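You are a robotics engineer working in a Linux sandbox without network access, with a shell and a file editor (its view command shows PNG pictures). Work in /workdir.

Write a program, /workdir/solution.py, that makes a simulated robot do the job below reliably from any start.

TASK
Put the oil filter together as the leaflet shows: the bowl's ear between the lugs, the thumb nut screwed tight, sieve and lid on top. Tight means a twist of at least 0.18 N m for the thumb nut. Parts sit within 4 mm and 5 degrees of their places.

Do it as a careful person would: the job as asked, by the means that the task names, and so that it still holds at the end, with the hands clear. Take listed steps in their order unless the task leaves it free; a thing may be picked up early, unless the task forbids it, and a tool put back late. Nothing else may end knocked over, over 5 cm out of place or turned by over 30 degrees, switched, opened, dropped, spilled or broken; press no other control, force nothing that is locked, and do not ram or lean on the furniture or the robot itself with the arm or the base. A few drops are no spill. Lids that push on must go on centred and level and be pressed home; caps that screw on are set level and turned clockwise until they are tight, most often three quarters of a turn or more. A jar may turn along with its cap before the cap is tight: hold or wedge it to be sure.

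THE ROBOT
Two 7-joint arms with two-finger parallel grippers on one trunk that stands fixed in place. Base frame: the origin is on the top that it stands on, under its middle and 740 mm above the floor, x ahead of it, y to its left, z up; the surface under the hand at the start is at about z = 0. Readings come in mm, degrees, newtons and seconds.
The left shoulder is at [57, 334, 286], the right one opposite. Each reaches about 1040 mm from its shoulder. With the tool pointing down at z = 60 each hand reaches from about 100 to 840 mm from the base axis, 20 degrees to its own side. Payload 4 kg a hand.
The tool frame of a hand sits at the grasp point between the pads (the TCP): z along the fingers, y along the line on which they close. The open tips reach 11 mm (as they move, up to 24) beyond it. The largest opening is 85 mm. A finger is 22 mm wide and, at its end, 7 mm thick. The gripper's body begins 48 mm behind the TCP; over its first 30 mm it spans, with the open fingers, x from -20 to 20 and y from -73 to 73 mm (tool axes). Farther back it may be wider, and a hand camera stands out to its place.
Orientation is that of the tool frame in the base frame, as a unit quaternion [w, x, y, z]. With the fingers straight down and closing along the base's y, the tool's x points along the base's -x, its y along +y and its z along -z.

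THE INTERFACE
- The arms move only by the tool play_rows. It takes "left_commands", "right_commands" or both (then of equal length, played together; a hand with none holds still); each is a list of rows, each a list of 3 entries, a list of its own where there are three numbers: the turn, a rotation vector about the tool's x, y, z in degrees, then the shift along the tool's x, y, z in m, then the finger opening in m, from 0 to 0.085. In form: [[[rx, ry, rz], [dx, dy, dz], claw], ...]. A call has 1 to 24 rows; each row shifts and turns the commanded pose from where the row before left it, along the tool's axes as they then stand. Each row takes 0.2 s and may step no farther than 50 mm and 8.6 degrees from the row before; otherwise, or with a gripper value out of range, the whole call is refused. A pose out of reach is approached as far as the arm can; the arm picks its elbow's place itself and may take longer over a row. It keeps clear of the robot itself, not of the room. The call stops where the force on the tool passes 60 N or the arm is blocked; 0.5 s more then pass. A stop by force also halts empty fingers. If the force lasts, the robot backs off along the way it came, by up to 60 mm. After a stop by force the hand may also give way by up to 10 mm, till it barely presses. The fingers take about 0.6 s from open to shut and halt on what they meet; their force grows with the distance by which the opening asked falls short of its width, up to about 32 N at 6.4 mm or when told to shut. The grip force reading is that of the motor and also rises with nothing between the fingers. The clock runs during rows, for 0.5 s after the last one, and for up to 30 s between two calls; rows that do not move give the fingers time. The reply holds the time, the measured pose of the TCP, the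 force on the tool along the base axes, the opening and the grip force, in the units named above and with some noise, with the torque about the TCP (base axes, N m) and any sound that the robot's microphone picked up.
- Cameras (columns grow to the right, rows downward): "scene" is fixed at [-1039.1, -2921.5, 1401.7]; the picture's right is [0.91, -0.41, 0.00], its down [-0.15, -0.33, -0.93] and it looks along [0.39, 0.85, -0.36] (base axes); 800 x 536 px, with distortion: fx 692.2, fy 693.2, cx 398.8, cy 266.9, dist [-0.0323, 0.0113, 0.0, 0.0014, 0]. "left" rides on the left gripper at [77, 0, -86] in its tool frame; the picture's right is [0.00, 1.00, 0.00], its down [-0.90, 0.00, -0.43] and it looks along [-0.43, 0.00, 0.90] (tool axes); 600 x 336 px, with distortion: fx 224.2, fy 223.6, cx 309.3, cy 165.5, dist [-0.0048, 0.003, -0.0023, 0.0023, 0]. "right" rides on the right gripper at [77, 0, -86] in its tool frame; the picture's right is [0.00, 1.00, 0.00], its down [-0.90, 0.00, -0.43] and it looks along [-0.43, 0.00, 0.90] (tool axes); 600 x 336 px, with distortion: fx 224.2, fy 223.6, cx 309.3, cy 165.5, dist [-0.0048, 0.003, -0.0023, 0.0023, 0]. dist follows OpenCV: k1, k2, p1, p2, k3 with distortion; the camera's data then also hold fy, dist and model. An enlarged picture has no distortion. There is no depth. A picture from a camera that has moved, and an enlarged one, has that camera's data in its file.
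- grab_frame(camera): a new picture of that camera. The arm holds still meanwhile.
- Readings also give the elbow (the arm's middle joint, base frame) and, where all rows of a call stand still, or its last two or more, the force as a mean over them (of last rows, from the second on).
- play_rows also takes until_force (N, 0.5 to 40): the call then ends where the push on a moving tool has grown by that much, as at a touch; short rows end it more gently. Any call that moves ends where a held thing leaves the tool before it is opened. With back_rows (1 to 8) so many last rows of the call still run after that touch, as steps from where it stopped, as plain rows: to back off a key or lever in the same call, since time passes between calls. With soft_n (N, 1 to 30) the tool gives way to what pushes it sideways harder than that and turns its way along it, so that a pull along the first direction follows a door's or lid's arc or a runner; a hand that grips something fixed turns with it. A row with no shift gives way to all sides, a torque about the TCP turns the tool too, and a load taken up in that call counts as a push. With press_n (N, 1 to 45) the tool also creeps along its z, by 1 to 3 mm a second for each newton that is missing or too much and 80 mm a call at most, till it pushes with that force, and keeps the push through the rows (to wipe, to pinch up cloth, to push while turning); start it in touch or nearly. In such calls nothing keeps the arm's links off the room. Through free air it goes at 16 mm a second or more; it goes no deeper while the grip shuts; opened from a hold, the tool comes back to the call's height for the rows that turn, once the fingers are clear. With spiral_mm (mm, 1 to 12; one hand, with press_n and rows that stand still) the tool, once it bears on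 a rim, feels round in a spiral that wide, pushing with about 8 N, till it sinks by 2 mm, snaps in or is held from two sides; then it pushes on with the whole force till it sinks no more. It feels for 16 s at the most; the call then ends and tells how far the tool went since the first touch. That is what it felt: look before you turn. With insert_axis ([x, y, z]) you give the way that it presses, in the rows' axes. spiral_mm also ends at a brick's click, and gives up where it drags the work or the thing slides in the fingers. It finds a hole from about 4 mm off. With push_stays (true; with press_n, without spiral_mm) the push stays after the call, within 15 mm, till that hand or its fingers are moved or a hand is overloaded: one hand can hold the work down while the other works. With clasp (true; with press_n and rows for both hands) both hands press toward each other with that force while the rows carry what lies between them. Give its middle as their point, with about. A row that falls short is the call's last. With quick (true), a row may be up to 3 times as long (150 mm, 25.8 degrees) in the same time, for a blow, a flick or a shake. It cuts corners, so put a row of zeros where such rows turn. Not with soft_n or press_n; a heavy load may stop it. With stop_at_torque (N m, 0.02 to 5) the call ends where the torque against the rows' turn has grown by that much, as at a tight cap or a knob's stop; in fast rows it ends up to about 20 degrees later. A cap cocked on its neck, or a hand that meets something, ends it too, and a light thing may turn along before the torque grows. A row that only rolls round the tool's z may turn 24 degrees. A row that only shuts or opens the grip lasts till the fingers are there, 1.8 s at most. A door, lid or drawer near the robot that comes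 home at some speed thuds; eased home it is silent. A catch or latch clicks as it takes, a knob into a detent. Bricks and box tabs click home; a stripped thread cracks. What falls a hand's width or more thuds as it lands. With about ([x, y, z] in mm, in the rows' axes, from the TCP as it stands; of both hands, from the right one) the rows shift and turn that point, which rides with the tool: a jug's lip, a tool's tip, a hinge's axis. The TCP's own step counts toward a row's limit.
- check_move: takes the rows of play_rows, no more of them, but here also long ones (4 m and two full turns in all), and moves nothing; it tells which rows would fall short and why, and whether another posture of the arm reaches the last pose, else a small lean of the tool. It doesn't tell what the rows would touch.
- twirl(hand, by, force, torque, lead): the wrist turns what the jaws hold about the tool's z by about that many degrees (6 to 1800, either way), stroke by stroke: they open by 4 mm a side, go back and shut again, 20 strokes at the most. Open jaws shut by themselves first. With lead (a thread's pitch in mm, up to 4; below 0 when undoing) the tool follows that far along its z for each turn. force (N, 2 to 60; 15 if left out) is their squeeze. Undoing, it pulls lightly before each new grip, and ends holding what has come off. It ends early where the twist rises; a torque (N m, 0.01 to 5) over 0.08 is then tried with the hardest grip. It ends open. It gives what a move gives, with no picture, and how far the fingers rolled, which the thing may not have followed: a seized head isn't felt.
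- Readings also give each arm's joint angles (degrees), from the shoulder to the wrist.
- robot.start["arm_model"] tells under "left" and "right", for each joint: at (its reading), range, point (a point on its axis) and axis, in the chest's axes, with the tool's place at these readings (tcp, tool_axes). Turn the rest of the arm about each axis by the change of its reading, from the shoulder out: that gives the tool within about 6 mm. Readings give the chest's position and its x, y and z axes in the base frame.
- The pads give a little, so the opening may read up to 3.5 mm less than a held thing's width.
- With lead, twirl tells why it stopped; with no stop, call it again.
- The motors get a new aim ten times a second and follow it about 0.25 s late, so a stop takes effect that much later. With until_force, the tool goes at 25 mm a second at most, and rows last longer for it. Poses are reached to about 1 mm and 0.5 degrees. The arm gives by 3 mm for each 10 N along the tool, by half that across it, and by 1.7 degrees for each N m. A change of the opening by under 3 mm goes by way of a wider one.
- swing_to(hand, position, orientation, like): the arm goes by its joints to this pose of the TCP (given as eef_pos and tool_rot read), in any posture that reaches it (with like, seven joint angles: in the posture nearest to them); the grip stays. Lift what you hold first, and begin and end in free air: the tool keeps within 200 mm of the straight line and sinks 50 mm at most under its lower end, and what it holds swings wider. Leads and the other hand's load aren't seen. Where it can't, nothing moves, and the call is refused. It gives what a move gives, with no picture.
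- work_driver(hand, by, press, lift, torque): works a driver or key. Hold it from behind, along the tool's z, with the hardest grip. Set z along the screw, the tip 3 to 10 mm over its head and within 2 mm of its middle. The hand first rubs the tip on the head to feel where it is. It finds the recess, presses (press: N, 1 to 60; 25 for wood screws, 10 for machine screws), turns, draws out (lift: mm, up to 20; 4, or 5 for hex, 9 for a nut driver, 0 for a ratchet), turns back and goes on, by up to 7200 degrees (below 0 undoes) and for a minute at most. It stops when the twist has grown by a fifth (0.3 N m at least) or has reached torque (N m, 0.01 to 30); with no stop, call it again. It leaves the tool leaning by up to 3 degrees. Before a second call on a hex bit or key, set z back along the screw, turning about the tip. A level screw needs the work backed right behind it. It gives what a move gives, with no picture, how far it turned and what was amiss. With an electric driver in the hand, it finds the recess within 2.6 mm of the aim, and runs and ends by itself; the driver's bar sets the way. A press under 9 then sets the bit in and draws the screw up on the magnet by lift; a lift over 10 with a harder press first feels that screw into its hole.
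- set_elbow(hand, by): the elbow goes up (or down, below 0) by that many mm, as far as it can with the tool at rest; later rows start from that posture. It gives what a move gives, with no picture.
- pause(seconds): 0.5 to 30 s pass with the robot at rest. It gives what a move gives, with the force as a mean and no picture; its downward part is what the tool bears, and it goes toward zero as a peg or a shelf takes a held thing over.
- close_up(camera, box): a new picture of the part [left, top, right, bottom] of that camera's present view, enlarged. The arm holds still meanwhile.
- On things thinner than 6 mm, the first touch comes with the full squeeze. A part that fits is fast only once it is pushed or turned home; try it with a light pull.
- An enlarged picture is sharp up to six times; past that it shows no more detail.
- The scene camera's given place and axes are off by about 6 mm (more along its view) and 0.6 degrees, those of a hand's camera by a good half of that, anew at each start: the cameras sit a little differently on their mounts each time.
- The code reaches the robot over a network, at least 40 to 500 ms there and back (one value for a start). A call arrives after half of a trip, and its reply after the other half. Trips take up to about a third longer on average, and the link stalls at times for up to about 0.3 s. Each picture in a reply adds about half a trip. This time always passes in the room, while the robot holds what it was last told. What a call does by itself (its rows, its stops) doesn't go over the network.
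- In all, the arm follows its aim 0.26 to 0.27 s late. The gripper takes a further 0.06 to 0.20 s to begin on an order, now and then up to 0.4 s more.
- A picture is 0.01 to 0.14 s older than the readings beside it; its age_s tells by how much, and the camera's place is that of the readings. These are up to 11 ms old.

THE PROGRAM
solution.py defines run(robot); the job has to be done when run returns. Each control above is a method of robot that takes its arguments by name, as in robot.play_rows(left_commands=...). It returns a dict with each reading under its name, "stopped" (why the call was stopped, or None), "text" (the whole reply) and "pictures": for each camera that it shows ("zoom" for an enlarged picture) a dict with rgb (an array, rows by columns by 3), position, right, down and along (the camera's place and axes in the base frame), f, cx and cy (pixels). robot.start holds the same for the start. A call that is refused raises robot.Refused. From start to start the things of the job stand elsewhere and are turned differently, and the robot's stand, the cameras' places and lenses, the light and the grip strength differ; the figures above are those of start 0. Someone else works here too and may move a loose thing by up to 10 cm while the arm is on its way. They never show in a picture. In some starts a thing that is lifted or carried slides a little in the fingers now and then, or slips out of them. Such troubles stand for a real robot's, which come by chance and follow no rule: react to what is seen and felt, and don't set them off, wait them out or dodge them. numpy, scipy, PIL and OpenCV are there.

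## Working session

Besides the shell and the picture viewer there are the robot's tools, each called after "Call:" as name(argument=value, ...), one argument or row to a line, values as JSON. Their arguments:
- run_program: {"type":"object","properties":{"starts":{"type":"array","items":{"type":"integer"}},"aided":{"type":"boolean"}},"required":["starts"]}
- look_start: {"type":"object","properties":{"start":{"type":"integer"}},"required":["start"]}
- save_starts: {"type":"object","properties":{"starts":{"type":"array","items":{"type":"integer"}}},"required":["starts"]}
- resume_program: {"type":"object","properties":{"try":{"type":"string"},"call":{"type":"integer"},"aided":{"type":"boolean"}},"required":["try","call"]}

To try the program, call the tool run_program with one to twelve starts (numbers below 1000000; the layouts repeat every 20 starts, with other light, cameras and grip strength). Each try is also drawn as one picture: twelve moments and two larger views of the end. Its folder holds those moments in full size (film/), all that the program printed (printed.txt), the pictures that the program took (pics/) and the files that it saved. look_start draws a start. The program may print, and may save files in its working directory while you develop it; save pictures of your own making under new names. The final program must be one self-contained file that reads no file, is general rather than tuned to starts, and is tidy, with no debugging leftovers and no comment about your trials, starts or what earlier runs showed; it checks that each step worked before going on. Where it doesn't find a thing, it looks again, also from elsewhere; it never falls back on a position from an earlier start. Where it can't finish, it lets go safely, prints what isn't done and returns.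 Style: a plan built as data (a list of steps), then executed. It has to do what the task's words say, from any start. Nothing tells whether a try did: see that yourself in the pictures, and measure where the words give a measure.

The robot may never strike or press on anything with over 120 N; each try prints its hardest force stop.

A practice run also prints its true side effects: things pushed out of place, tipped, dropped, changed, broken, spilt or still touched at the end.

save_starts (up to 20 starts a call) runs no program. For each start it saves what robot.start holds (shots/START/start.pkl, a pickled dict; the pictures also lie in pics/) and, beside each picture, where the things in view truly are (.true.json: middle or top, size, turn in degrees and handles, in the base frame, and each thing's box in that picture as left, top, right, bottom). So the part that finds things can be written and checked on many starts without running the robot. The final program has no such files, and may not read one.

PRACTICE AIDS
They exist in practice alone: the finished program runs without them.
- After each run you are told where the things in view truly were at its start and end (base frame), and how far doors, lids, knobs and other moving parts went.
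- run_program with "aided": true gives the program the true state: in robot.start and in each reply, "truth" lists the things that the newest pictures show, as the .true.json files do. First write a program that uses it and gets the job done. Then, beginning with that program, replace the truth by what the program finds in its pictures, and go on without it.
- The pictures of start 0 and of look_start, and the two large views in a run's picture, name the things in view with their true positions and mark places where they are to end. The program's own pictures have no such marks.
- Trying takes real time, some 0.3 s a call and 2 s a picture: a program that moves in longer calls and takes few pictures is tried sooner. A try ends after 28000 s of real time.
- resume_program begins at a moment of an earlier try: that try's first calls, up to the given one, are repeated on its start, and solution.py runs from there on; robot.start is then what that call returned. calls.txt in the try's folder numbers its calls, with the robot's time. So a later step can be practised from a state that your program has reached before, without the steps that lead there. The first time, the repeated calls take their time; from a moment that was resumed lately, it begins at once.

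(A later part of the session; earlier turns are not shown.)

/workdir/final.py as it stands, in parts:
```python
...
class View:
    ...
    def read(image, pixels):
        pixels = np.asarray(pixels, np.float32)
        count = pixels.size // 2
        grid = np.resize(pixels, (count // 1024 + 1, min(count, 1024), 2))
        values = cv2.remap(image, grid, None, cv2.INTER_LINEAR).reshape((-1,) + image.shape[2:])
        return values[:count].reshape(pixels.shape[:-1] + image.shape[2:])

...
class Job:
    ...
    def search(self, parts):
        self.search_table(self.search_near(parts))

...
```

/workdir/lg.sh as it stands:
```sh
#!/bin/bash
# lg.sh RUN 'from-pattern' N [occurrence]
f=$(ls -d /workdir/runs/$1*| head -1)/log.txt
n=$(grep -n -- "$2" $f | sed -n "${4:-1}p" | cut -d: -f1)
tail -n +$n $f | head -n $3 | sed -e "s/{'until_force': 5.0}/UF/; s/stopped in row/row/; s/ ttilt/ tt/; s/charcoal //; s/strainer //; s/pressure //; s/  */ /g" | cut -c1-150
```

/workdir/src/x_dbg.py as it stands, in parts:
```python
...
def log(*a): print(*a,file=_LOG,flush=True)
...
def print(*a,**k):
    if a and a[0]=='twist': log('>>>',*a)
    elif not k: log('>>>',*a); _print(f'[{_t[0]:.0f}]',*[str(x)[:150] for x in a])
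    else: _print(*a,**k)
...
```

Call:
run_program(
  starts=[163,164,165,166,167,168,169,170,171,172,173,174],
  aided=false,
)

```text
start 163: the program ran to its end; ended at 766 s after 367 calls; force stops 0; side effects: none; picture: runs/028_start163/film.png
truly, at the start (base frame, mm): oil pot middle [401.0, 135.0, 56.0], turned -131.0 degrees; strainer bowl middle [253.0, 415.0, 49.0], turned 96.0 degrees; felt disc middle [233.0, -236.0, 12.0], turned -48.0 degrees; charcoal cartridge middle [478.0, -312.0, 11.0], turned -134.0 degrees; pressure plate middle [446.0, -179.0, 15.0], turned -177.0 degrees; crumb sieve middle [430.0, 398.0, 21.0], turned -94.0 degrees; oil pot lid middle [345.0, -76.0, 27.0], turned -90.0 degrees; thumb nut middle [516.0, -156.0, 17.0], turned 162.0 degrees; oil filter leaflet middle [633.0, 147.0, 133.0], turned -90.0 degrees; beige prep board middle [365.0, -131.0, 7.0], turned -90.0 degrees; grey prep board middle [342.0, 405.0, 4.0], turned -94.0 degrees
truly, at the end (base frame, mm): oil pot middle [401.0, 135.0, 56.0], turned -132.0 degrees; strainer bowl middle [401.0, 133.0, 85.0], turned -134.0 degrees; crumb sieve middle [410.0, 142.0, 127.0], turned -135.0 degrees; oil pot lid middle [408.0, 142.0, 152.0], turned -71.0 degrees; grey prep board middle [342.0, 405.0, 4.0], turned -94.0 degrees
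[657] The nut was tightened to 0.27 N m.
[766] The oil filter is put together.

start 164: the program ran to its end; ended at 739 s after 348 calls; force stops 0; side effects: none; picture: runs/028_start164/film.png
truly, at the start (base frame, mm): oil pot middle [332.0, 263.0, 56.0], turned -173.0 degrees; strainer bowl middle [289.0, 539.0, 49.0], turned 26.0 degrees; felt disc middle [228.0, 97.0, 12.0], turned -88.0 degrees; charcoal cartridge middle [270.0, -246.0, 11.0], turned 84.0 degrees; pressure plate middle [485.0, -185.0, 11.0], turned 24.0 degrees; crumb sieve middle [442.0, 515.0, 21.0], turned -96.0 degrees; oil pot lid middle [345.0, 24.0, 27.0], turned -90.0 degrees; thumb nut middle [490.0, -51.0, 17.0], turned 33.0 degrees; beige prep board middle [365.0, -31.0, 7.0], turned -90.0 degrees; oil filter leaflet middle [630.0, 234.0, 133.0], turned -90.0 degrees; grey prep board middle [354.0, 524.0, 4.0], turned -96.0 degrees
truly, at the end (base frame, mm): oil pot middle [332.0, 264.0, 56.0], turned -174.0 degrees; strainer bowl middle [331.0, 263.0, 85.0], turned -174.0 degrees; charcoal cartridge middle [346.0, 266.0, 67.0], turned 33.0 degrees; pressure plate middle [345.0, 265.0, 84.0], turned 90.0 degrees; crumb sieve middle [344.0, 264.0, 127.0], turned -143.0 degrees; oil pot lid middle [344.0, 264.0, 152.0], turned -53.0 degrees; thumb nut middle [345.0, 265.0, 100.0], turned -151.0 degrees; grey prep board middle [354.0, 524.0, 4.0], turned -96.0 degrees
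[268] put the cartridge on the stud: the charcoal cartridge has left the fingers
[614] The nut was tightened to 0.37 N m.
[642] set the sieve on the bowl: the crumb sieve has left the fingers
[739] The oil filter is put together.

start 165: the program ran to its end; ended at 812 s after 365 calls; force stops 0; side effects: none; picture: runs/028_start165/film.png
truly, at the start (base frame, mm): oil pot middle [345.0, 184.0, 56.0], turned -103.0 degrees; strainer bowl middle [225.0, 430.0, 49.0], turned 34.0 degrees; felt disc middle [418.0, -49.0, 12.0], turned 2.0 degrees; charcoal cartridge middle [551.0, -95.0, 11.0], turned 1.0 degrees; pressure plate middle [377.0, -270.0, 7.0], turned -178.0 degrees; crumb sieve middle [379.0, 427.0, 21.0], turned -88.0 degrees; oil pot lid middle [295.0, -26.0, 27.0], turned -90.0 degrees; thumb nut middle [447.0, -161.0, 17.0], turned -90.0 degrees; oil filter leaflet middle [580.0, 184.0, 133.0], turned -90.0 degrees; beige prep board middle [315.0, -81.0, 7.0], turned -90.0 degrees
truly, at the end (base frame, mm): oil pot middle [345.0, 184.0, 56.0], turned -103.0 degrees; strainer bowl middle [345.0, 184.0, 85.0], turned -104.0 degrees; crumb sieve middle [348.0, 196.0, 127.0], turned -132.0 degrees; oil pot lid middle [348.0, 197.0, 152.0], turned -58.0 degrees; grey prep board middle [291.0, 425.0, 4.0], turned -88.0 degrees
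[182] set the bowl in the pot, its ear between the lugs: the left hand was held up: it fell short
[381] put the pressure plate on the stud: the pressure plate has left the fingers
[435] put the pressure plate on the stud: the pressure plate has left the fingers
[714] The nut was tightened to 0.41 N m.
[812] The oil filter is put together.

start 166: the program ran to its end; ended at 705 s after 319 calls; force stops 0; side effects: none; picture: runs/028_start166/film.png
truly, at the start (base frame, mm): oil pot middle [256.0, 259.0, 56.0], turned 178.0 degrees; strainer bowl middle [278.0, 533.0, 49.0], turned 28.0 degrees; felt disc middle [469.0, -231.0, 4.0], turned 46.0 degrees; charcoal cartridge middle [124.0, 1.0, 11.0], turned -18.0 degrees; pressure plate middle [371.0, -171.0, 12.0], turned -140.0 degrees; crumb sieve middle [432.0, 515.0, 21.0], turned -94.0 degrees; oil pot lid middle [326.0, 22.0, 27.0], turned -62.0 degrees; thumb nut middle [501.0, -48.0, 17.0], turned 26.0 degrees; oil filter leaflet middle [630.0, 234.0, 133.0], turned -90.0 degrees; beige prep board middle [365.0, -31.0, 7.0], turned -90.0 degrees
truly, at the end (base frame, mm): oil pot middle [256.0, 260.0, 56.0], turned 178.0 degrees; strainer bowl middle [254.0, 261.0, 85.0], turned 178.0 degrees; charcoal cartridge middle [266.0, 260.0, 67.0], turned -35.0 degrees; pressure plate middle [268.0, 261.0, 84.0], turned -96.0 degrees; crumb sieve middle [266.0, 261.0, 127.0], turned -126.0 degrees; oil pot lid middle [267.0, 260.0, 152.0], turned -33.0 degrees; grey prep board middle [344.0, 521.0, 4.0], turned -94.0 degrees
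[73] calibrate the right camera: the right hand was held up: it fell short
[594] The nut was tightened to 0.31 N m.
[705] The oil filter is put together.

start 167: the program ran to its end; ended at 680 s after 308 calls; force stops 0; side effects: none; picture: runs/028_start167/film.png
truly, at the start (base frame, mm): oil pot middle [370.0, 136.0, 56.0], turned -163.0 degrees; strainer bowl middle [238.0, 357.0, 49.0], turned -156.0 degrees; felt disc middle [224.0, -171.0, 12.0], turned 113.0 degrees; charcoal cartridge middle [627.0, -235.0, 11.0], turned 97.0 degrees; pressure plate middle [397.0, -176.0, 15.0], turned -178.0 degrees; crumb sieve middle [428.0, 370.0, 21.0], turned -96.0 degrees; oil pot lid middle [345.0, -76.0, 27.0], turned -90.0 degrees; thumb nut middle [504.0, -226.0, 17.0], turned 31.0 degrees; oil filter leaflet middle [630.0, 134.0, 133.0], turned -90.0 degrees; beige prep board middle [365.0, -131.0, 7.0], turned -90.0 degrees; grey prep board middle [341.0, 380.0, 4.0], turned -96.0 degrees
truly, at the end (base frame, mm): oil pot middle [371.0, 136.0, 56.0], turned -163.0 degrees; strainer bowl middle [370.0, 136.0, 85.0], turned -164.0 degrees; charcoal cartridge middle [383.0, 138.0, 67.0], turned 142.0 degrees; pressure plate middle [383.0, 139.0, 84.0], turned -141.0 degrees; crumb sieve middle [383.0, 139.0, 127.0], turned -140.0 degrees; oil pot lid middle [383.0, 139.0, 152.0], turned -73.0 degrees; thumb nut middle [383.0, 139.0, 100.0], turned -172.0 degrees; grey prep board middle [341.0, 380.0, 4.0], turned -96.0 degrees
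[558] The nut was tightened to 0.34 N m.
[680] The oil filter is put together.

start 168: the program ran to its end; ended at 818 s after 392 calls; force stops 0; side effects: none; picture: runs/028_start168/film.png
truly, at the start (base frame, mm): oil pot middle [227.0, 238.0, 56.0], turned -4.0 degrees; strainer bowl middle [174.0, 462.0, 49.0], turned 172.0 degrees; felt disc middle [103.0, 60.0, 12.0], turned -132.0 degrees; charcoal cartridge middle [301.0, -89.0, 19.0], turned -52.0 degrees; pressure plate middle [312.0, -233.0, 7.0], turned -34.0 degrees; crumb sieve middle [342.0, 515.0, 21.0], turned -88.0 degrees; oil pot lid middle [245.0, 24.0, 27.0], turned -90.0 degrees; thumb nut middle [406.0, -92.0, 17.0], turned -104.0 degrees; oil filter leaflet middle [530.0, 234.0, 133.0], turned -90.0 degrees; beige prep board middle [265.0, -31.0, 7.0], turned -90.0 degrees; grey prep board middle [254.0, 511.0, 4.0], turned -88.0 degrees
truly, at the end (base frame, mm): oil pot middle [227.0, 238.0, 56.0], turned -4.0 degrees; strainer bowl middle [229.0, 239.0, 85.0], turned -5.0 degrees; crumb sieve middle [216.0, 239.0, 127.0], turned 135.0 degrees; oil pot lid middle [215.0, 241.0, 152.0], turned -65.0 degrees; grey prep board middle [254.0, 511.0, 4.0], turned -88.0 degrees
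[172] set the bowl in the pot, its ear between the lugs: the strainer bowl has left the fingers
[208] set the bowl in the pot, its ear between the lugs: the strainer bowl has left the fingers
[395] put the pressure plate on the stud: the pressure plate is no longer where it was
[670] The nut was tightened to 0.32 N m.
[760] put the lid on: the oil pot lid has left the fingers
[818] The oil filter is put together.

start 169: the program ran to its end; ended at 713 s after 315 calls; force stops 0; side effects: none; picture: runs/028_start169/film.png
truly, at the start (base frame, mm): oil pot middle [254.0, 234.0, 56.0], turned -96.0 degrees; strainer bowl middle [196.0, 495.0, 49.0], turned 32.0 degrees; felt disc middle [119.0, -128.0, 12.0], turned -167.0 degrees; charcoal cartridge middle [484.0, -68.0, 11.0], turned 6.0 degrees; crumb sieve middle [351.0, 488.0, 21.0], turned -90.0 degrees; oil pot lid middle [238.0, 28.0, 27.0], turned -91.0 degrees; thumb nut middle [369.0, -55.0, 17.0], turned 54.0 degrees; beige prep board middle [257.0, -28.0, 7.0], turned -91.0 degrees; grey prep board middle [263.0, 488.0, 4.0], turned -90.0 degrees; oil filter leaflet middle [530.0, 234.0, 133.0], turned -90.0 degrees
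truly, at the end (base frame, mm): oil pot middle [254.0, 235.0, 56.0], turned -97.0 degrees; strainer bowl middle [255.0, 232.0, 85.0], turned -98.0 degrees; felt disc middle [257.0, 246.0, 52.0], turned -179.0 degrees; charcoal cartridge middle [257.0, 244.0, 67.0], turned 42.0 degrees; pressure plate middle [257.0, 245.0, 84.0], turned -15.0 degrees; crumb sieve middle [257.0, 244.0, 127.0], turned -112.0 degrees; oil pot lid middle [257.0, 243.0, 152.0], turned -53.0 degrees; thumb nut middle [257.0, 245.0, 100.0], turned -130.0 degrees; grey prep board middle [263.0, 488.0, 4.0], turned -90.0 degrees
[607] The nut was tightened to 0.43 N m.
[713] The oil filter is put together.

start 170: the program ran to its end; ended at 696 s after 314 calls; force stops 0; side effects: none; picture: runs/028_start170/film.png
truly, at the start (base frame, mm): oil pot middle [301.0, 238.0, 56.0], turned 116.0 degrees; strainer bowl middle [299.0, 531.0, 49.0], turned -89.0 degrees; felt disc middle [66.0, -108.0, 4.0], turned 98.0 degrees; charcoal cartridge middle [641.0, -173.0, 11.0], turned -117.0 degrees; pressure plate middle [229.0, 58.0, 15.0], turned -175.0 degrees; crumb sieve middle [445.0, 521.0, 21.0], turned -92.0 degrees; oil pot lid middle [345.0, 24.0, 27.0], turned -90.0 degrees; thumb nut middle [496.0, -52.0, 17.0], turned 88.0 degrees; beige prep board middle [365.0, -31.0, 7.0], turned -90.0 degrees; oil filter leaflet middle [630.0, 234.0, 133.0], turned -90.0 degrees; grey prep board middle [357.0, 524.0, 4.0], turned -92.0 degrees
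truly, at the end (base frame, mm): oil pot middle [301.0, 239.0, 56.0], turned 116.0 degrees; strainer bowl middle [300.0, 241.0, 85.0], turned 115.0 degrees; felt disc middle [304.0, 230.0, 52.0], turned 169.0 degrees; pressure plate middle [305.0, 230.0, 84.0], turned -134.0 degrees; crumb sieve middle [306.0, 228.0, 127.0], turned -141.0 degrees; oil pot lid middle [307.0, 228.0, 152.0], turned -63.0 degrees; thumb nut middle [305.0, 229.0, 100.0], turned 178.0 degrees; grey prep board middle [357.0, 524.0, 4.0], turned -92.0 degrees
[599] The nut was tightened to 0.36 N m.
[696] The oil filter is put together.

start 171: the program ran to its end; ended at 1189 s after 428 calls; force stops 0; side effects: none; picture: runs/028_start171/film.png
truly, at the start (base frame, mm): oil pot middle [172.0, 156.0, 56.0], turned 178.0 degrees; strainer bowl middle [262.0, 360.0, 49.0], turned 94.0 degrees; charcoal cartridge middle [329.0, 90.0, 11.0], turned 0.0 degrees; pressure plate middle [231.0, -117.0, 15.0], turned 170.0 degrees; crumb sieve middle [435.0, 372.0, 21.0], turned -86.0 degrees; oil pot lid middle [345.0, -76.0, 27.0], turned -90.0 degrees; thumb nut middle [497.0, -211.0, 17.0], turned -90.0 degrees; oil filter leaflet middle [630.0, 134.0, 133.0], turned -90.0 degrees; beige prep board middle [365.0, -131.0, 7.0], turned -90.0 degrees; grey prep board middle [348.0, 366.0, 4.0], turned -86.0 degrees
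truly, at the end (base frame, mm): oil pot middle [172.0, 157.0, 56.0], turned 177.0 degrees; strainer bowl middle [169.0, 157.0, 85.0], turned 177.0 degrees; charcoal cartridge middle [184.0, 157.0, 67.0], turned -24.0 degrees; pressure plate middle [182.0, 156.0, 84.0], turned -163.0 degrees; crumb sieve middle [183.0, 156.0, 127.0], turned -180.0 degrees; oil pot lid middle [183.0, 158.0, 152.0], turned -62.0 degrees; thumb nut middle [183.0, 157.0, 100.0], turned 36.0 degrees
[218] set the bowl in the pot, its ear between the lugs: the strainer bowl has left the fingers
[277] set the bowl in the pot, its ear between the lugs: the fingers missed the strainer bowl
[348] set the bowl in the pot, its ear between the lugs: the strainer bowl has left the fingers
[496] put the felt disc on the stud: the felt disc has left the fingers
[961] The nut was tightened to 0.32 N m.
[1000] set the sieve on the bowl: the crumb sieve has left the fingers
[1109] put the lid on: the oil pot lid has left the fingers
[1188] The oil filter is put together.

start 172: the program ran to its end; ended at 909 s after 391 calls; force stops 0; side effects: none; picture: runs/028_start172/film.png
truly, at the start (base frame, mm): oil pot middle [312.0, 162.0, 56.0], turned -15.0 degrees; strainer bowl middle [296.0, 433.0, 49.0], turned 32.0 degrees; felt disc middle [360.0, -264.0, 11.0], turned -170.0 degrees; charcoal cartridge middle [109.0, -63.0, 11.0], turned -153.0 degrees; pressure plate middle [506.0, -310.0, 7.0], turned -147.0 degrees; crumb sieve middle [450.0, 426.0, 21.0], turned -90.0 degrees; oil pot lid middle [331.0, -75.0, 27.0], turned 36.0 degrees; thumb nut middle [515.0, -196.0, 17.0], turned -14.0 degrees; oil filter leaflet middle [630.0, 134.0, 133.0], turned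 -90.0 degrees; beige prep board middle [365.0, -131.0, 7.0], turned -90.0 degrees; grey prep board middle [362.0, 426.0, 4.0], turned -90.0 degrees
truly, at the end (base frame, mm): oil pot middle [312.0, 162.0, 56.0], turned -16.0 degrees; strainer bowl middle [315.0, 162.0, 85.0], turned -17.0 degrees; charcoal cartridge middle [303.0, 165.0, 67.0], turned -173.0 degrees; crumb sieve middle [302.0, 166.0, 127.0], turned -143.0 degrees; oil pot lid middle [301.0, 166.0, 152.0], turned 54.0 degrees; grey prep board middle [362.0, 426.0, 4.0], turned -90.0 degrees
[183] set the bowl in the pot, its ear between the lugs: the fingers missed the strainer bowl
[437] start the thumb nut on the stud: the thumb nut has left the fingers
[767] The nut was tightened to 0.32 N m.
[848] put the lid on: the oil pot lid has left the fingers
[909] The oil filter is put together.

start 173: the program ran to its end; ended at 926 s after 444 calls; force stops 0; side effects: none; picture: runs/028_start173/film.png
truly, at the start (base frame, mm): oil pot middle [365.0, 184.0, 56.0], turned -90.0 degrees; strainer bowl middle [247.0, 439.0, 49.0], turned -163.0 degrees; felt disc middle [416.0, -275.0, 4.0], turned -163.0 degrees; charcoal cartridge middle [462.0, -103.0, 19.0], turned 178.0 degrees; pressure plate middle [499.0, -252.0, 7.0], turned 177.0 degrees; crumb sieve middle [436.0, 452.0, 21.0], turned -96.0 degrees; oil pot lid middle [345.0, -26.0, 27.0], turned -90.0 degrees; thumb nut middle [497.0, -161.0, 17.0], turned -90.0 degrees; beige prep board middle [365.0, -81.0, 7.0], turned -90.0 degrees; oil filter leaflet middle [630.0, 184.0, 133.0], turned -90.0 degrees
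truly, at the end (base frame, mm): oil pot middle [365.0, 184.0, 56.0], turned -90.0 degrees; strainer bowl middle [366.0, 183.0, 85.0], turned -92.0 degrees; crumb sieve middle [367.0, 196.0, 127.0], turned -144.0 degrees; oil pot lid middle [367.0, 196.0, 152.0], turned -60.0 degrees; grey prep board middle [348.0, 461.0, 4.0], turned -96.0 degrees
[302] set the bowl in the pot, its ear between the lugs: the strainer bowl won't go on
[486] put the pressure plate on the stud: the pressure plate has left the fingers
[821] The nut was tightened to 0.35 N m.
[908] put the lid on: the oil pot lid isn't in its place
[926] The oil filter is put together.

start 174: the program ran to its end; ended at 680 s after 309 calls; force stops 0; side effects: none; picture: runs/028_start174/film.png
truly, at the start (base frame, mm): oil pot middle [316.0, 182.0, 56.0], turned -150.0 degrees; strainer bowl middle [285.0, 457.0, 49.0], turned 36.0 degrees; felt disc middle [312.0, -168.0, 12.0], turned 120.0 degrees; charcoal cartridge middle [123.0, -36.0, 11.0], turned 163.0 degrees; pressure plate middle [535.0, -187.0, 12.0], turned 165.0 degrees; crumb sieve middle [440.0, 462.0, 21.0], turned -86.0 degrees; oil pot lid middle [345.0, -26.0, 27.0], turned -90.0 degrees; thumb nut middle [480.0, -94.0, 17.0], turned 111.0 degrees; oil filter leaflet middle [635.0, 243.0, 133.0], turned -90.0 degrees; beige prep board middle [365.0, -81.0, 7.0], turned -90.0 degrees; grey prep board middle [352.0, 455.0, 4.0], turned -86.0 degrees
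truly, at the end (base frame, mm): oil pot middle [317.0, 182.0, 56.0], turned -151.0 degrees; strainer bowl middle [316.0, 182.0, 85.0], turned -151.0 degrees; felt disc middle [329.0, 187.0, 52.0], turned 151.0 degrees; pressure plate middle [328.0, 188.0, 84.0], turned -157.0 degrees; crumb sieve middle [328.0, 189.0, 127.0], turned -130.0 degrees; oil pot lid middle [329.0, 189.0, 152.0], turned -60.0 degrees; thumb nut middle [328.0, 188.0, 100.0], turned -154.0 degrees; grey prep board middle [352.0, 455.0, 4.0], turned -86.0 degrees
[572] The nut was tightened to 0.31 N m.
[680] The oil filter is put together.
```

```bash
cd /workdir && ./lg.sh 028_start173 'pick strainer' 150 1 | grep -v "miss \|close_up" | cut -c1-140 | head -120
```

```text
pick bowl
hover bowl
study bowl
 #77 l play 9 t=182.5 [398. 400.5 253. ] roll -34 lean 15.0 w 85.3 F [ 0.8 -0.6 0.1] T [-0.02 0.01 -0.03] J [ 32 0 54 120 -13 51 52] dE 1 
 fit bowl [442.1 426.51 -4.32] tilt 7.6 spin -0.46 sup 0.23 seen 1.00 
search 
 #79 l play 8 t=185.6 [420.8 418.5 274.1] roll -67 lean 15.1 w 85.3 F [ 0.2 -0.6 0. ] T [-0.03 -0.01 -0.03] J [ 19 10 54 108 -25 67 97] dE 5
 #80 l grab_frame
 fit bowl [261.85 443. 7.55] tilt 0.5 spin -0.05 sup 0.79 seen 0.51 
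 fit bowl [260.61 443.64 6.6 ] tilt 0.0 spin -0.05 sup 0.75 seen 0.51 
 #82 l play 12 t=191.6 [217.8 467.9 263.2] roll -71 lean 14.8 w 85.3 F [-0.4 -0.2 -0.1] T [-0.03 0.02 0.03] J [ 6 -23 48 128 4 63 69] dE 160
 fit bowl [258.35 444.07 6.74] tilt 2.0 spin -0.04 sup 0.66 seen 1.00 
 fit bowl [260.65 443.74 6.78] tilt 0.0 spin -0.05 sup 0.62 seen 1.00 
 spin bowl -162.00
plan_grasp bowl 
 -> left [264.71 444.83 70.18] roll -14 lean 10 0.2s
 #84 l set_ 0 {'hand': 'left', 'by': 300} t=195.3 [218.6 468.1 262.9] roll -71 lean 14.8 w 85.3 F [-1. 0.3 0.6] T [ 0. 0.01 -0.02] J [-14 -1
 text ['left hand out of reach, approached as far as the arm can: row 1']
 #85 l play 15 t=198.9 [264.5 445.6 159.1] roll -15 lean 9.9 w 85.3 F [-0.2 -0.1 0.1] T [ 0.03 -0.05 -0.02] J [ -1 11 31 129 -4 51 19] dE 31
 fit bowl [260.28 444.19 6.52] tilt 0.5 spin -162.00 sup 0.63 seen 1.00 
 fit bowl [259.58 444.04 6.35] tilt 0.0 spin -162.00 sup 0.63 seen 1.00 
 #87 l play 1 t=202.0 [264.9 446.3 159.2] roll -15 lean 9.9 w 20.4 F [-0.3 0.1 -0.1] T [-0.02 0.01 0.01] J [ -1 11 31 129 -4 51 19] dE 32 
 #88 l play 2 t=203.0 [263.8 444.8 123.1] roll -15 lean 10.1 w 20.4 F [-0.2 -1.1 -0.5] T [ 0.01 -0.01 0.02] J [ -3 16 29 132 -7 43 23] dE 41
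 #89 l play 24 UF t=208.4 [263.3 444.2 77.2] roll -14 lean 9.9 w 20.4 F [-0.6 0.5 0.2] T [ 0. -0.01 0.01] J [ -7 24 25 135 -13 33 28] dE 51 
 #90 l play 3 UF t=209.6 [262.7 444.6 70.9] roll -15 lean 9.9 w 20.4 F [0.1 0.1 0.1] T [ 0. -0.04 -0.01] J [ -8 25 24 136 -14 32 29] dE 50 
 #91 l play 1 t=210.6 [263.9 444.7 71.8] roll -14 lean 9.8 w 8.1 F [1.3 0.6 1.4] T [ 0. -0.05 0.03] J [ -8 25 24 136 -14 32 29] dE 51 
 #92 l play 3 t=211.8 [263.4 444.6 91.7] roll -15 lean 9.9 w 8.1 F [-0.3 0. -2.1] T [ 0.02 -0.01 0.01] J [ -6 22 27 134 -11 36 26] dE 51 
 fit bowl [259.82 443.77 26.88] tilt 0.5 spin -161.94 sup 0.66 seen 0.42 
 spin bowl None
place bowl
sight_base bowl 
 #94 l play 16 t=216.7 [233.2 229.7 197.7] roll 97 lean 10.3 w 8.1 F [ 0.2 0.6 -1.5] T [ 0.02 -0.03 -0.01] J [ 40 -7 23 136 -10 51 -78] dE 2
 fit bowl [231.36 226.19 132.68] tilt 0.4 spin -109.69 sup 0.79 seen 0.44 
 spin bowl None
 fit oil pot [368.88 191.11 -4.48] tilt 1.7 spin -90.01 sup 0.51 seen 0.71 
 fit oil pot [367.05 194.76 -2.93] tilt 0.0 spin -90.01 sup 0.51 seen 0.69 
 spin oil pot None
line_up bowl 
 #97 l play 10 t=222.4 [368.9 197.5 142.5] roll 110 lean 10.2 w 8.1 F [ 0. -0.3 -2.3] T [ 0. 0.02 -0.05] J [ 33 17 24 124 -26 42 -77] dE 35 
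 #98 l play 4 UF t=223.8 [367.9 198.3 123.4] roll 110 lean 10.2 w 8.1 F [-0.3 -0.1 -2.1] T [-0.01 -0.03 -0.02] J [ 32 20 23 126 -29 39 -74] 
 fit bowl [366.52 194.18 58.87] tilt 0.1 spin -89.98 sup 0.66 seen 0.42 
 spin bowl None
 #100 l play 1 t=225.6 [367.7 199. 123.1] roll 110 lean 10.2 w 8.1 F [ 0. -0.1 -1.7] T [ 0.01 0.03 -0.01] J [ 32 20 23 126 -29 38 -74] dE 39
insert bowl 
 #101 l play 15 UF t=227.6 [367.8 198.9 118.1] roll 110 lean 10.7 w 8.1 F [-0.9 0.4 -0.9] T [ 0.01 -0.08 0.01] J [ 30 20 22 127 -31 37 -72] 
 -> insert False
 #102 l play 3 t=228.8 [368.7 198.3 138.1] roll 110 lean 10.6 w 8.1 F [-0.2 -0.8 -1.7] T [-0.01 -0.01 0.03] J [ 32 18 23 125 -27 41 -76] dE 
sight_base bowl 
 #103 l play 8 t=231.3 [499.6 168. 194.9] roll 107 lean 10.2 w 8.1 F [-0.8 0.3 -2.1] T [ 0.03 -0.05 0.02] J [ 30 27 24 95 -24 61 -83] dE 50 
 fit bowl [500.04 164.87 130.37] tilt 1.3 spin -89.94 sup 0.66 seen 0.42 
 spin bowl None
 fit oil pot [366.04 196.25 -1.3 ] tilt 0.8 spin -90.00 sup 0.56 seen 0.74 
 fit oil pot [364.46 195.14 -2.35] tilt 0.0 spin -90.01 sup 0.54 seen 0.75 
 spin oil pot None
line_up bowl 
 #106 l play 8 t=236.3 [365.2 199.1 143.8] roll 112 lean 11.0 w 8.1 F [ 0. 0. -1.] T [-0.04 -0.04 -0.02] J [ 32 17 23 124 -26 43 -78] dE 34 
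 #107 l play 5 UF t=237.9 [365.6 199.7 122.8] roll 112 lean 11.0 w 8.1 F [-0.1 -0.2 -1.5] T [0.01 0.01 0. ] J [ 30 20 22 126 -30 39 -75] dE 
 fit bowl [364.94 195.03 58.07] tilt 0.2 spin -87.69 sup 0.65 seen 0.42 
 spin bowl None
 #109 l play 1 t=239.6 [366. 199. 123.7] roll 112 lean 10.5 w 8.1 F [-0.3 -0.9 -2.4] T [ 0.07 -0.01 0. ] J [ 31 20 22 126 -29 39 -76] dE 37 
insert bowl 
 #110 l play 15 UF t=242.2 [365.6 198.9 114.1] roll 112 lean 10.8 w 8.1 F [ 1.6 0.1 -1.2] T [ 0.04 -0.03 -0.03] J [ 30 21 21 126 -31 37 -74]
 -> insert False
 #111 l play 3 t=243.4 [365.3 198.9 133.3] roll 112 lean 10.8 w 8.1 F [ 0.3 0. -2.6] T [0.02 0. 0.01] J [ 31 18 23 125 -28 41 -77] dE 35 
sight_base bowl 
 #112 l play 8 t=245.6 [498. 166.9 196.3] roll 107 lean 10.8 w 8.1 F [-0.2 0.3 -2.1] T [ 0.02 0.01 -0.01] J [ 29 27 23 95 -24 62 -83] dE 48 
 fit bowl [496.98 159.43 131.74] tilt 4.5 spin -90.12 sup 0.63 seen 0.49 
 spin bowl None
 fit oil pot [362.61 194.55 -4.24] tilt 0.3 spin -90.01 sup 0.55 seen 0.74 
 fit oil pot [362.91 195.01 -3.93] tilt 0.0 spin -90.01 sup 0.52 seen 0.74 
 spin oil pot None
line_up bowl 
 #115 l play 8 t=251.0 [364.5 198.1 142.7] roll 109 lean 6.8 w 8.1 F [-0.1 0.2 -1.6] T [ 0.02 -0.01 0.02] J [ 35 17 23 123 -20 43 -84] dE 35
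 #116 l play 5 UF t=252.6 [364.3 198. 122.2] roll 108 lean 6.3 w 8.1 F [ 0.4 -0.2 -2.3] T [ 0. -0.02 0.03] J [ 35 20 22 124 -22 39 -82] dE 3
 fit bowl [364. 195.68 57.11] tilt 0.1 spin -92.16 sup 0.62 seen 0.46 
 spin bowl None
 #118 l play 1 t=254.5 [363.6 197.1 122.2] roll 109 lean 6.3 w 8.1 F [ 0. 0. -1.4] T [ 0. -0.02 -0.03] J [ 35 20 22 125 -22 39 -82] dE 34 
insert bowl 
 #119 l play 15 UF t=256.4 [364.1 196.9 117.7] roll 109 lean 6.3 w 8.1 F [-0.1 0.2 -0.7] T [ 0.01 0.09 -0.02] J [ 34 20 21 125 -22 38 -81] d
 -> insert False
 #120 l play 3 t=257.6 [363.6 197.3 138.1] roll 108 lean 6.3 w 8.1 F [-0.5 -0.2 -1.7] T [-0.01 -0.01 -0.02] J [ 36 18 23 124 -20 42 -84] dE 
sight_base bowl 
 #121 l play 8 t=259.9 [498.1 166.3 194.4] roll 108 lean 6.3 w 8.1 F [ 0.4 -0.2 -1.9] T [ 0.03 -0.02 -0.04] J [ 32 28 24 94 -20 62 -88] dE 4
 fit bowl [495.04 162.06 129.39] tilt 3.0 spin -89.96 sup 0.70 seen 0.48 
 spin bowl None
 fit oil pot [362.01 194.69 -4.48] tilt 0.4 spin -90.01 sup 0.57 seen 0.70 
 fit oil pot [362.98 195.23 -3.69] tilt 0.0 spin -90.01 sup 0.56 seen 0.70 
 spin oil pot None
line_up bowl 
 #124 l play 8 t=265.5 [362.4 195.8 141.8] roll 111 lean 3.8 w 8.1 F [ 0.2 0.1 -1.4] T [ 0.02 -0.01 -0.01] J [ 40 17 23 124 -16 40 -92] dE 3
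 #125 l play 4 UF t=266.9 [363.8 196.9 123.3] roll 111 lean 4.0 w 8.1 F [-0.4 1.2 -2.2] T [ 0.01 -0.03 0.01] J [ 38 19 22 126 -18 36 -90] dE
 fit bowl [364.33 195.04 58.18] tilt 0.5 spin -89.87 sup 0.70 seen 0.47 
 spin bowl None
 #127 l play 1 t=268.9 [362.8 196.9 122.1] roll 111 lean 3.7 w 8.1 F [-0.5 0. -1.6] T [0.03 0.01 0.02] J [ 38 19 22 126 -18 36 -90] dE 35 
insert bowl 
 #128 l play 14 UF t=271.9 [363.6 196.7 108.4] roll 110 lean 3.7 w 8.1 F [ 1.8 0.3 -2.4] T [ 0.01 -0.08 0.02] J [ 37 21 21 126 -20 34 -88] d
 -> insert False
 #129 l play 3 t=273.1 [362.4 196.9 128.6] roll 110 lean 3.8 w 8.1 F [ 0.3 0.5 -0.8] T [ 0.02 -0.03 0.01] J [ 38 18 22 125 -17 38 -90] dE 34
sight_base bowl 
 #130 l play 8 t=275.4 [497.3 164.6 196.2] roll 108 lean 3.8 w 8.1 F [-0.3 -0.1 -1.6] T [0.05 0.01 0. ] J [ 35 27 24 95 -16 60 -92] dE 49 
 fit bowl [497.57 164.01 130.73] tilt 1.1 spin -89.75 sup 0.72 seen 0.47 
 spin bowl None
 fit oil pot [362.53 194.86 -4.46] tilt 0.4 spin -90.01 sup 0.58 seen 0.71 
```

```bash
cd /workdir && ./lg.sh 028_start173 'pick strainer' 330 1 | grep -v "miss \|close_up" | cut -c1-120 | sed -n 121,215p | grep -v "^ #.* [lr] play [0-9]* t" ; grep -n "fit oil pot" runs/028_start173/log.txt | head -5; cat fv.py
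```

```text
 fit oil pot [363.21 195.34 -3.4 ] tilt 0.0 spin -90.01 sup 0.55 seen 0.71 
 spin oil pot None
line_up bowl 
 #143 l play 5 UF t=296.8 [363.6 195.6 125.5] roll 107 lean 2.2 w 7.0 F [-0.4 -0.5 -1.6] T [-0.05 -0.03 -0.01] J [ 38 19
 fit bowl [363.92 194.77 54.63] tilt 0.5 spin -93.96 sup 0.73 seen 0.49 
 spin bowl None
insert bowl 
 #146 l play 15 UF t=301.2 [364.8 197.2 119.9] roll 106 lean 2.6 w 7.0 F [-0.4 0.6 0.3] T [-0.03 -0.07 0.01] J [ 37 20 2
 -> insert False
>>> set the bowl in the pot, its ear between the lugs: the bowl won't go on
let_go
set_down
 #149 l play 7 UF t=309.0 [209. 97.1 74.2] roll 120 lean 0.3 w 7.0 F [ 0.1 -0.8 -2.2] T [ 0.01 -0.03 0. ] J [ 60 22 4 13
recover bowl
 #155 l grab_frame
 fit bowl [209.06 98.89 -1.21] tilt 0.9 spin -113.93 sup 0.65 seen 1.00 
 fit bowl [209.32 97.93 -0.69] tilt 0.0 spin -113.93 sup 0.61 seen 1.00 
 -> recover False
pick bowl
hover bowl
study bowl
 fit bowl [208.95 98.54 -1.33] tilt 1.1 spin -113.93 sup 0.72 seen 1.00 
 fit bowl [209.51 97.52 -1.01] tilt 0.0 spin -113.93 sup 0.67 seen 1.00 
 spin bowl -102.54
plan_grasp bowl 
 -> left [209.51 97.52 61.19] roll -48 lean 0 0.2s
 fit bowl [209.42 98.02 -1.7 ] tilt 0.4 spin -102.54 sup 0.68 seen 1.00 
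 fit bowl [209.85 98.06 -1.82] tilt 0.0 spin -102.54 sup 0.67 seen 1.00 
 #163 l play 24 UF t=338.5 [208.7 98.1 69.2] roll -47 lean 0.4 w 20.6 F [ 0.4 0.4 -0.4] T [0.01 0.01 0. ] J [ 62 23 6 13
 #164 l play 4 UF t=339.9 [209.5 98.4 61.1] roll -48 lean 0.4 w 20.6 F [-0.5 0.4 -0.5] T [0.01 0.04 0. ] J [ 62 24 6 137
 fit bowl [210.06 97.6 19.36] tilt 0.6 spin -102.56 sup 0.71 seen 0.48 
 spin bowl -103.29
place bowl
sight_base bowl 
 fit bowl [228.24 225.87 130.16] tilt 0.4 spin -89.83 sup 0.74 seen 0.48 
 spin bowl -89.27
 fit oil pot [370.9 195.97 -4.63] tilt 1.6 spin -90.00 sup 0.54 seen 0.69 
 fit oil pot [366.44 195.64 -2.18] tilt 0.0 spin -90.01 sup 0.58 seen 0.69 
 spin oil pot None
line_up bowl 
 #172 l play 4 UF t=354.0 [365.5 196.2 121.9] roll -69 lean 0.9 w 7.8 F [ 0.3 -0.5 -1.7] T [-0.01 0.01 0.01] J [ 41 20 2
 fit bowl [366.77 196.39 59.47] tilt 0.4 spin -90.01 sup 0.75 seen 0.48 
 spin bowl -90.13
insert bowl 
 #175 l play 14 UF t=359.4 [366.5 196.2 105.7] roll -69 lean 0.9 w 7.8 F [-0.4 0.5 -1.8] T [0.04 0.03 0.02] J [ 40 23 20
 -> insert True
sits bowl
study bowl
 fit bowl [366.3 195.89 42.89] tilt 0.4 spin -90.01 sup 0.70 seen 1.00 
 fit bowl [366.28 195.46 43.01] tilt 0.0 spin -90.01 sup 0.69 seen 1.00 
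 spin bowl -90.23
 -> sits True
pick felt disc
hover felt disc
study felt disc
 fit felt disc [ 416.5 -275.69 -1.44] tilt 3.4 spin -0.02 sup 0.99 seen 1.00 
 fit felt disc [ 416.57 -275.36 -1.76] tilt 0.0 spin 0.00 sup 0.98 seen 1.00 
plan_grasp felt disc 
 -> right [ 416.57 -275.36 19.49] roll 6 lean 0 0.2s
 fit felt disc [ 416.82 -275.19 -0.19] tilt 0.1 spin 0.00 sup 0.97 seen 1.00 
 fit felt disc [ 416.84 -275.18 -0.15] tilt 0.0 spin 0.00 sup 0.97 seen 1.00 
 #189 r play 9 UF t=388.9 [ 416.3 -275.4 20.4] roll 6 lean 0.3 w 67.9 F [0.4 0.4 0.3] T [ 0. -0.01 -0.01] J [ -4 38 -17 
 fit felt disc [ 416.66 -275.29 20.12] tilt 0.6 spin 0.00 sup 1.00 seen 0.76 
place felt disc
sight_base felt disc 
11:      fit oil pot lid [343.54 -23.08  13.75] tilt 0.4 spin 0.00 sup 0.88 seen 0.82 
12:      fit oil pot lid [343.63 -23.21  14.  ] tilt 0.0 spin 0.00 sup 0.87 seen 0.82 
19:      fit oil pot lid [340.25 -21.79   7.71] tilt 0.4 spin 0.00 sup 0.91 seen 1.00 
23:      fit oil pot lid [341.04 -29.03   8.05] tilt 0.6 spin -0.00 sup 0.91 seen 1.00 
27:      fit oil pot lid [345.15 -32.1    6.11] tilt 0.4 spin -0.00 sup 0.90 seen 1.00 
# fv.py RUN n n ... : pictures with the fits drawn in
exec(open('/workdir/dev.py').read())
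def fits(run):
    f=open(glob.glob(f'/workdir/runs/{run}*')[0]+'/fits.pkl','rb'); o=[]
    while True:
        try: o.append(pickle.load(f))
        except EOFError: return o
if __name__=='__main__':
    run=sys.argv[1]; F=fits(run); ims=[]
    for n in map(int,sys.argv[2:]):
        v=V(f'{run}/p{n:03d}'); im=v.rgb[...,::-1].copy(); last={}
        for f in F:
            if f[0]==n: last[f[1]]=f
        for k,f in enumerate(last.values()):
            v.free=f[10]; draw(v,np.vstack(BYNAME[f[1]].edges),Pose(f[6],f[7]),im,[(0,255,0),(0,0,255)][k%2]); cv2.putText(im,f'{f[1]} {f[8]:.2f}',(3,30+14*k),0,0.45,(0,255,255),1)
        cv2.putText(im,f'{run}/{n}',(3,14),0,0.5,(0,255,255),1); ims.append(im)
    mont(ims,2 if len(ims)<=4 else 3,'v/a.png',1.4 if len(ims)<=4 else 1)
```

```bash
cd /workdir && for d in runs/028_*; do echo "== $d"; grep -n "^insert strainer" -A14 $d/log.txt | grep -- "-> insert" | awk '{printf "%s ",$NF}'; echo; grep "spin strainer\|spin oil pot" $d/log.txt | awk '{printf "%s:%s ",$(NF-1),$NF}' | cut -c1-260; echo; done
```

```text
== runs/028_start163
False True 
pot:-131.50 bowl:95.87 bowl:None bowl:-110.65 bowl:-111.63 pot:None bowl:-131.65 bowl:None pot:None bowl:-130.24 bowl:-131.30 

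== runs/028_start164
True 
pot:-173.43 bowl:25.38 bowl:None bowl:-173.72 pot:None bowl:-173.64 bowl:-172.93 

== runs/028_start165
True 
pot:-103.16 bowl:33.52 bowl:34.09 bowl:34.49 bowl:34.92 bowl:-103.68 pot:None bowl:-102.85 bowl:-103.70 

== runs/028_start166
True 
pot:178.26 bowl:27.37 bowl:27.85 bowl:177.01 pot:None bowl:178.46 bowl:178.00 bowl:179.92 

== runs/028_start167
True 
pot:-162.57 bowl:-155.97 bowl:None bowl:None pot:None bowl:None bowl:None bowl:-163.37 

== runs/028_start168
False True 
pot:-3.54 bowl:171.81 bowl:175.10 bowl:79.36 bowl:78.66 bowl:80.82 bowl:-3.33 bowl:-3.62 pot:-2.95 bowl:-3.03 bowl:-3.20 pot:None bowl:None bowl:-3.33 

== runs/028_start169
True 
pot:-96.50 bowl:32.09 bowl:None bowl:-97.77 pot:None bowl:None bowl:-96.34 

== runs/028_start170
True 
pot:116.37 bowl:-88.91 bowl:-89.62 bowl:116.19 pot:116.13 bowl:115.76 bowl:116.25 bowl:117.12 

== runs/028_start171
True 
pot:177.57 bowl:94.71 bowl:95.51 bowl:97.36 bowl:98.53 bowl:149.22 bowl:148.73 bowl:158.20 pot:None bowl:None bowl:177.73 

== runs/028_start172
True 
pot:-15.40 bowl:31.92 bowl:31.21 bowl:31.89 bowl:-14.92 pot:None bowl:-15.21 bowl:-15.20 bowl:-15.81 

== runs/028_start173
False False False False False False True 
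pot:-90.01 bowl:-162.00 bowl:None bowl:None pot:None bowl:None bowl:None pot:None bowl:None bowl:None pot:None bowl:None bowl:None pot:None bowl:None bowl:None pot:None bowl:None bowl:None pot:None bowl:None bowl:-102.54 bowl:-103.29 bowl:-89.27 pot:None bowl:

== runs/028_start174
True 
pot:-150.56 bowl:36.32 bowl:36.06 bowl:-149.89 pot:None bowl:-151.08 bowl:-150.20 
```

```bash
cd /workdir && python3 fv.py 028_start173 96 105 114 99
```

```text
(no output)
```

View /workdir/v/a.png

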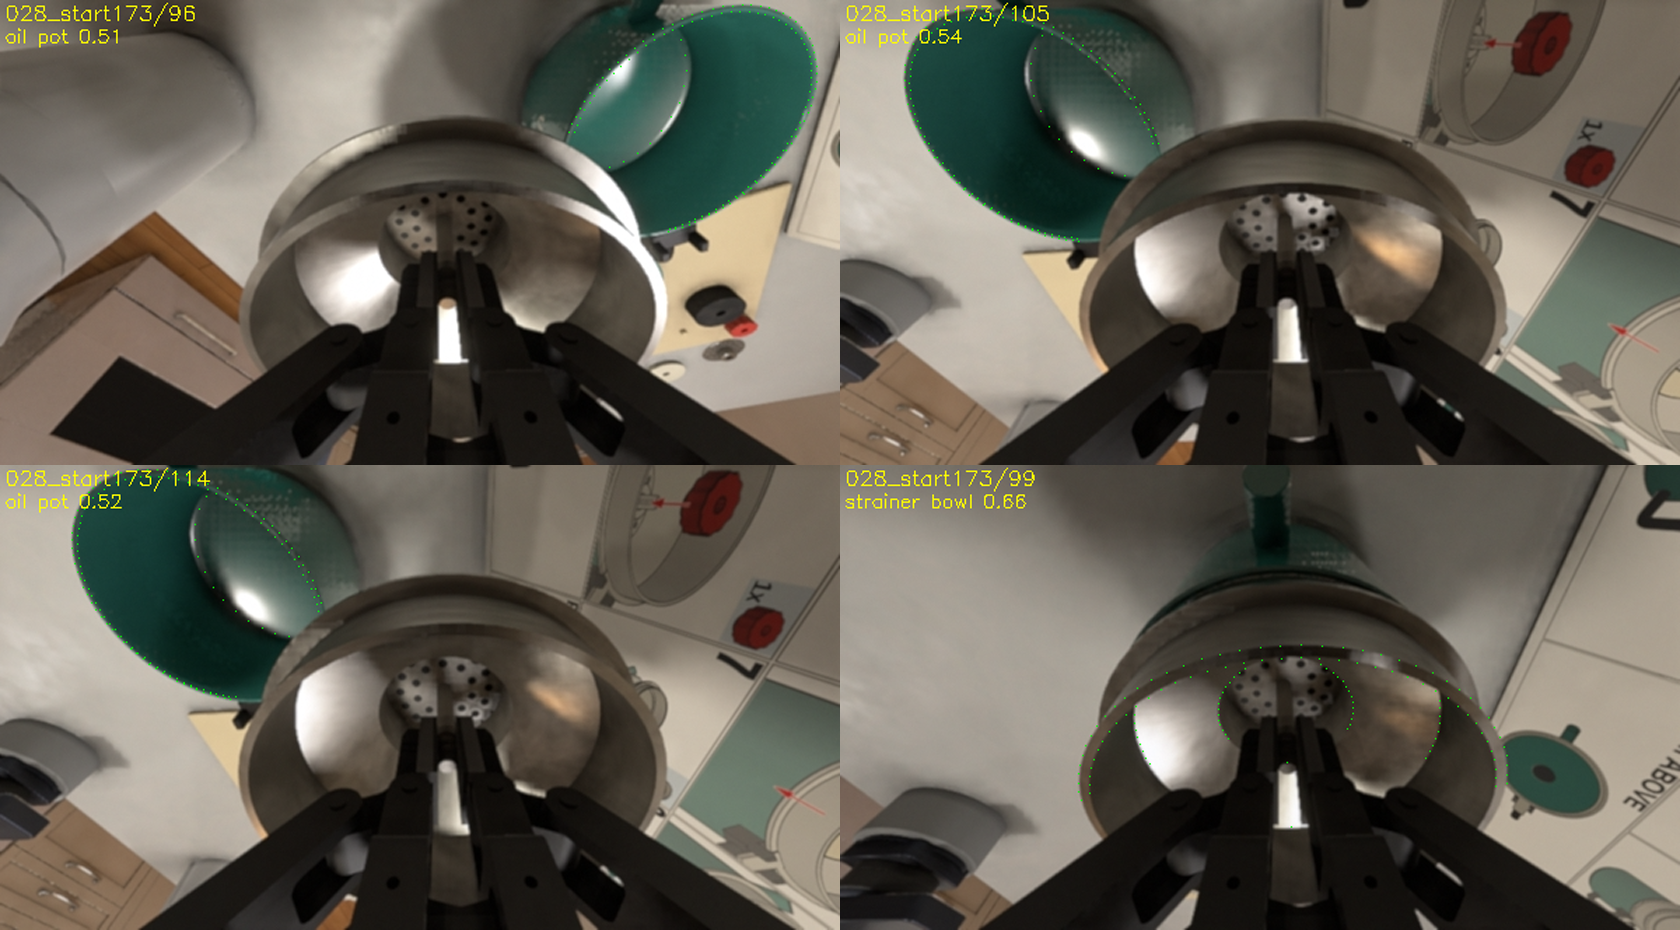

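```bash
cd /workdir && python3 - <<'EOF'
import glob,re,numpy as np
np.set_printoptions(suppress=True,precision=2,linewidth=170)
for pat in ('025','027','028'):
  for f in sorted(glob.glob(f'runs/{pat}_*/log.txt')):
    ctx=None; out=[]; side=''
    L=open(f).read().split('\n')
    for i,l in enumerate(L):
        if re.match(r'(study|sight_base|search|sits)',l): ctx=l.split()[0]
        m=re.search(r'#\d+ (.) close_up',l)
        if m: side=m[1]
        m=re.search(r'fit oil pot \[(.*?)\] tilt 0.0 .*sup (\S+) seen (\S+) (?:err \[(.*?)\])?',l)
        if m and ctx!='search':
            out.append(f"{ctx[:2]}{side} {np.array((m[4] or m[1]).split(),float).round(1)} {m[2]}")
    print(f[5:17],' | '.join(out[:5]))
EOF
```

```text
Traceback (most recent call last):
  File "<stdin>", line 13, in <module>
TypeError: 'NoneType' object is not subscriptable
```

```bash
cd /workdir && cat > t_pot.py <<'EOF'
import glob,re,sys,numpy as np
np.set_printoptions(suppress=True,precision=2,linewidth=170)
for pat in sys.argv[1:]:
  for f in sorted(glob.glob(f'runs/{pat}_*/log.txt')):
    ctx=None; out=[]; side=''
    for l in open(f):
        if re.match(r'(study|sight_base|search|sits)',l): ctx=l.split()[0]
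        m=re.search(r'#\d+ (.) close_up',l)
        if m: side=m[1]
        m=re.search(r'fit oil pot \[(.*?)\] tilt 0.0 .*sup (\S+) seen (\S+) (?:err \[(.*?)\])?',l)
        if m and ctx in('study','sight_base'):
            out.append(f"{ctx[:2]}{side} {np.array((m[4] or m[1]).split(),float).round(1)} {m[2]}")
    print(f[5:17],' | '.join(out[:4]))
EOF
python3 t_pot.py 025 027 028
```

```text
025_start106 sil [-0.3 -0.6  0.1] 0.60
025_start122 sil [ 0.1 -0.1 -1.8] 0.59 | sil [ 0.2 -0.  -2.3] 0.61
025_start124 sil [-0.4 -0.7 -1.5] 0.66
025_start130 sil [ 0.2  0.5 -1.2] 0.64
025_start132 sil [ 1.  -0.1 -1.5] 0.58
025_start133 sil [-0.3 -1.9 -0.6] 0.69
025_start134 sil [-0.4 -1.1 -0.2] 0.65
025_start135 sil [ 1.1 -0.4 -0.7] 0.65
025_start136 sil [-1.   0.  -0.7] 0.69
025_start137 sil [-1.1 -1.  -0.2] 0.73
025_start59/ sil [-1.2 -0.3 -1. ] 0.69
025_start70/ sil [ 0.1  1.  -1.4] 0.66
027_start148 sil [ 0.4  0.4 -0.1] 0.53
027_start152 sil [ 1.3 -1.  -0.1] 0.53
027_start153 
027_start154 sil [ 0.1 -0.9  0. ] 0.81
027_start155 sil [ 1.   0.1 -0. ] 0.57
027_start156 sil [-0.  -0.   0.5] 0.66
027_start157 sil [-2.1  0.7 -1.5] 0.58
027_start158 
027_start159 sir [-1.1 -0.3  0.1] 0.74
027_start160 sil [-0.9  1.2 -2.9] 0.65
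027_start161 sil [ 0.4  0.4 -0.9] 0.64
027_start162 sil [-0.6  0.  -0.2] 0.56
028_start163 sil [409.6 143.   -0.8] 0.62
028_start164 sil [343.6 264.2  -1.9] 0.60
028_start165 sil [347.  195.6  -1.5] 0.57
028_start166 sil [267.2 259.1  -1.7] 0.78
028_start167 sil [381.2 138.6  -0.7] 0.66
028_start168 sil [213.7 237.2  -1.7] 0.49 | sil [214.4 239.3  -0.2] 0.35
028_start169 sil [255.2 246.4  -1.7] 0.52
028_start170 sil [306.1 228.8   0.8] 0.64
028_start171 sir [183.9 154.7  -2.5] 0.54
028_start172 sil [299.7 164.   -2.8] 0.56
028_start173 sil [367.  194.8  -2.9] 0.51 | sil [364.5 195.1  -2.4] 0.54 | sil [362.9 195.   -3.9] 0.52 | sil [363.  195.2  -3.7] 0.56
028_start174 sil [327.5 186.6  -1.8] 0.60
```

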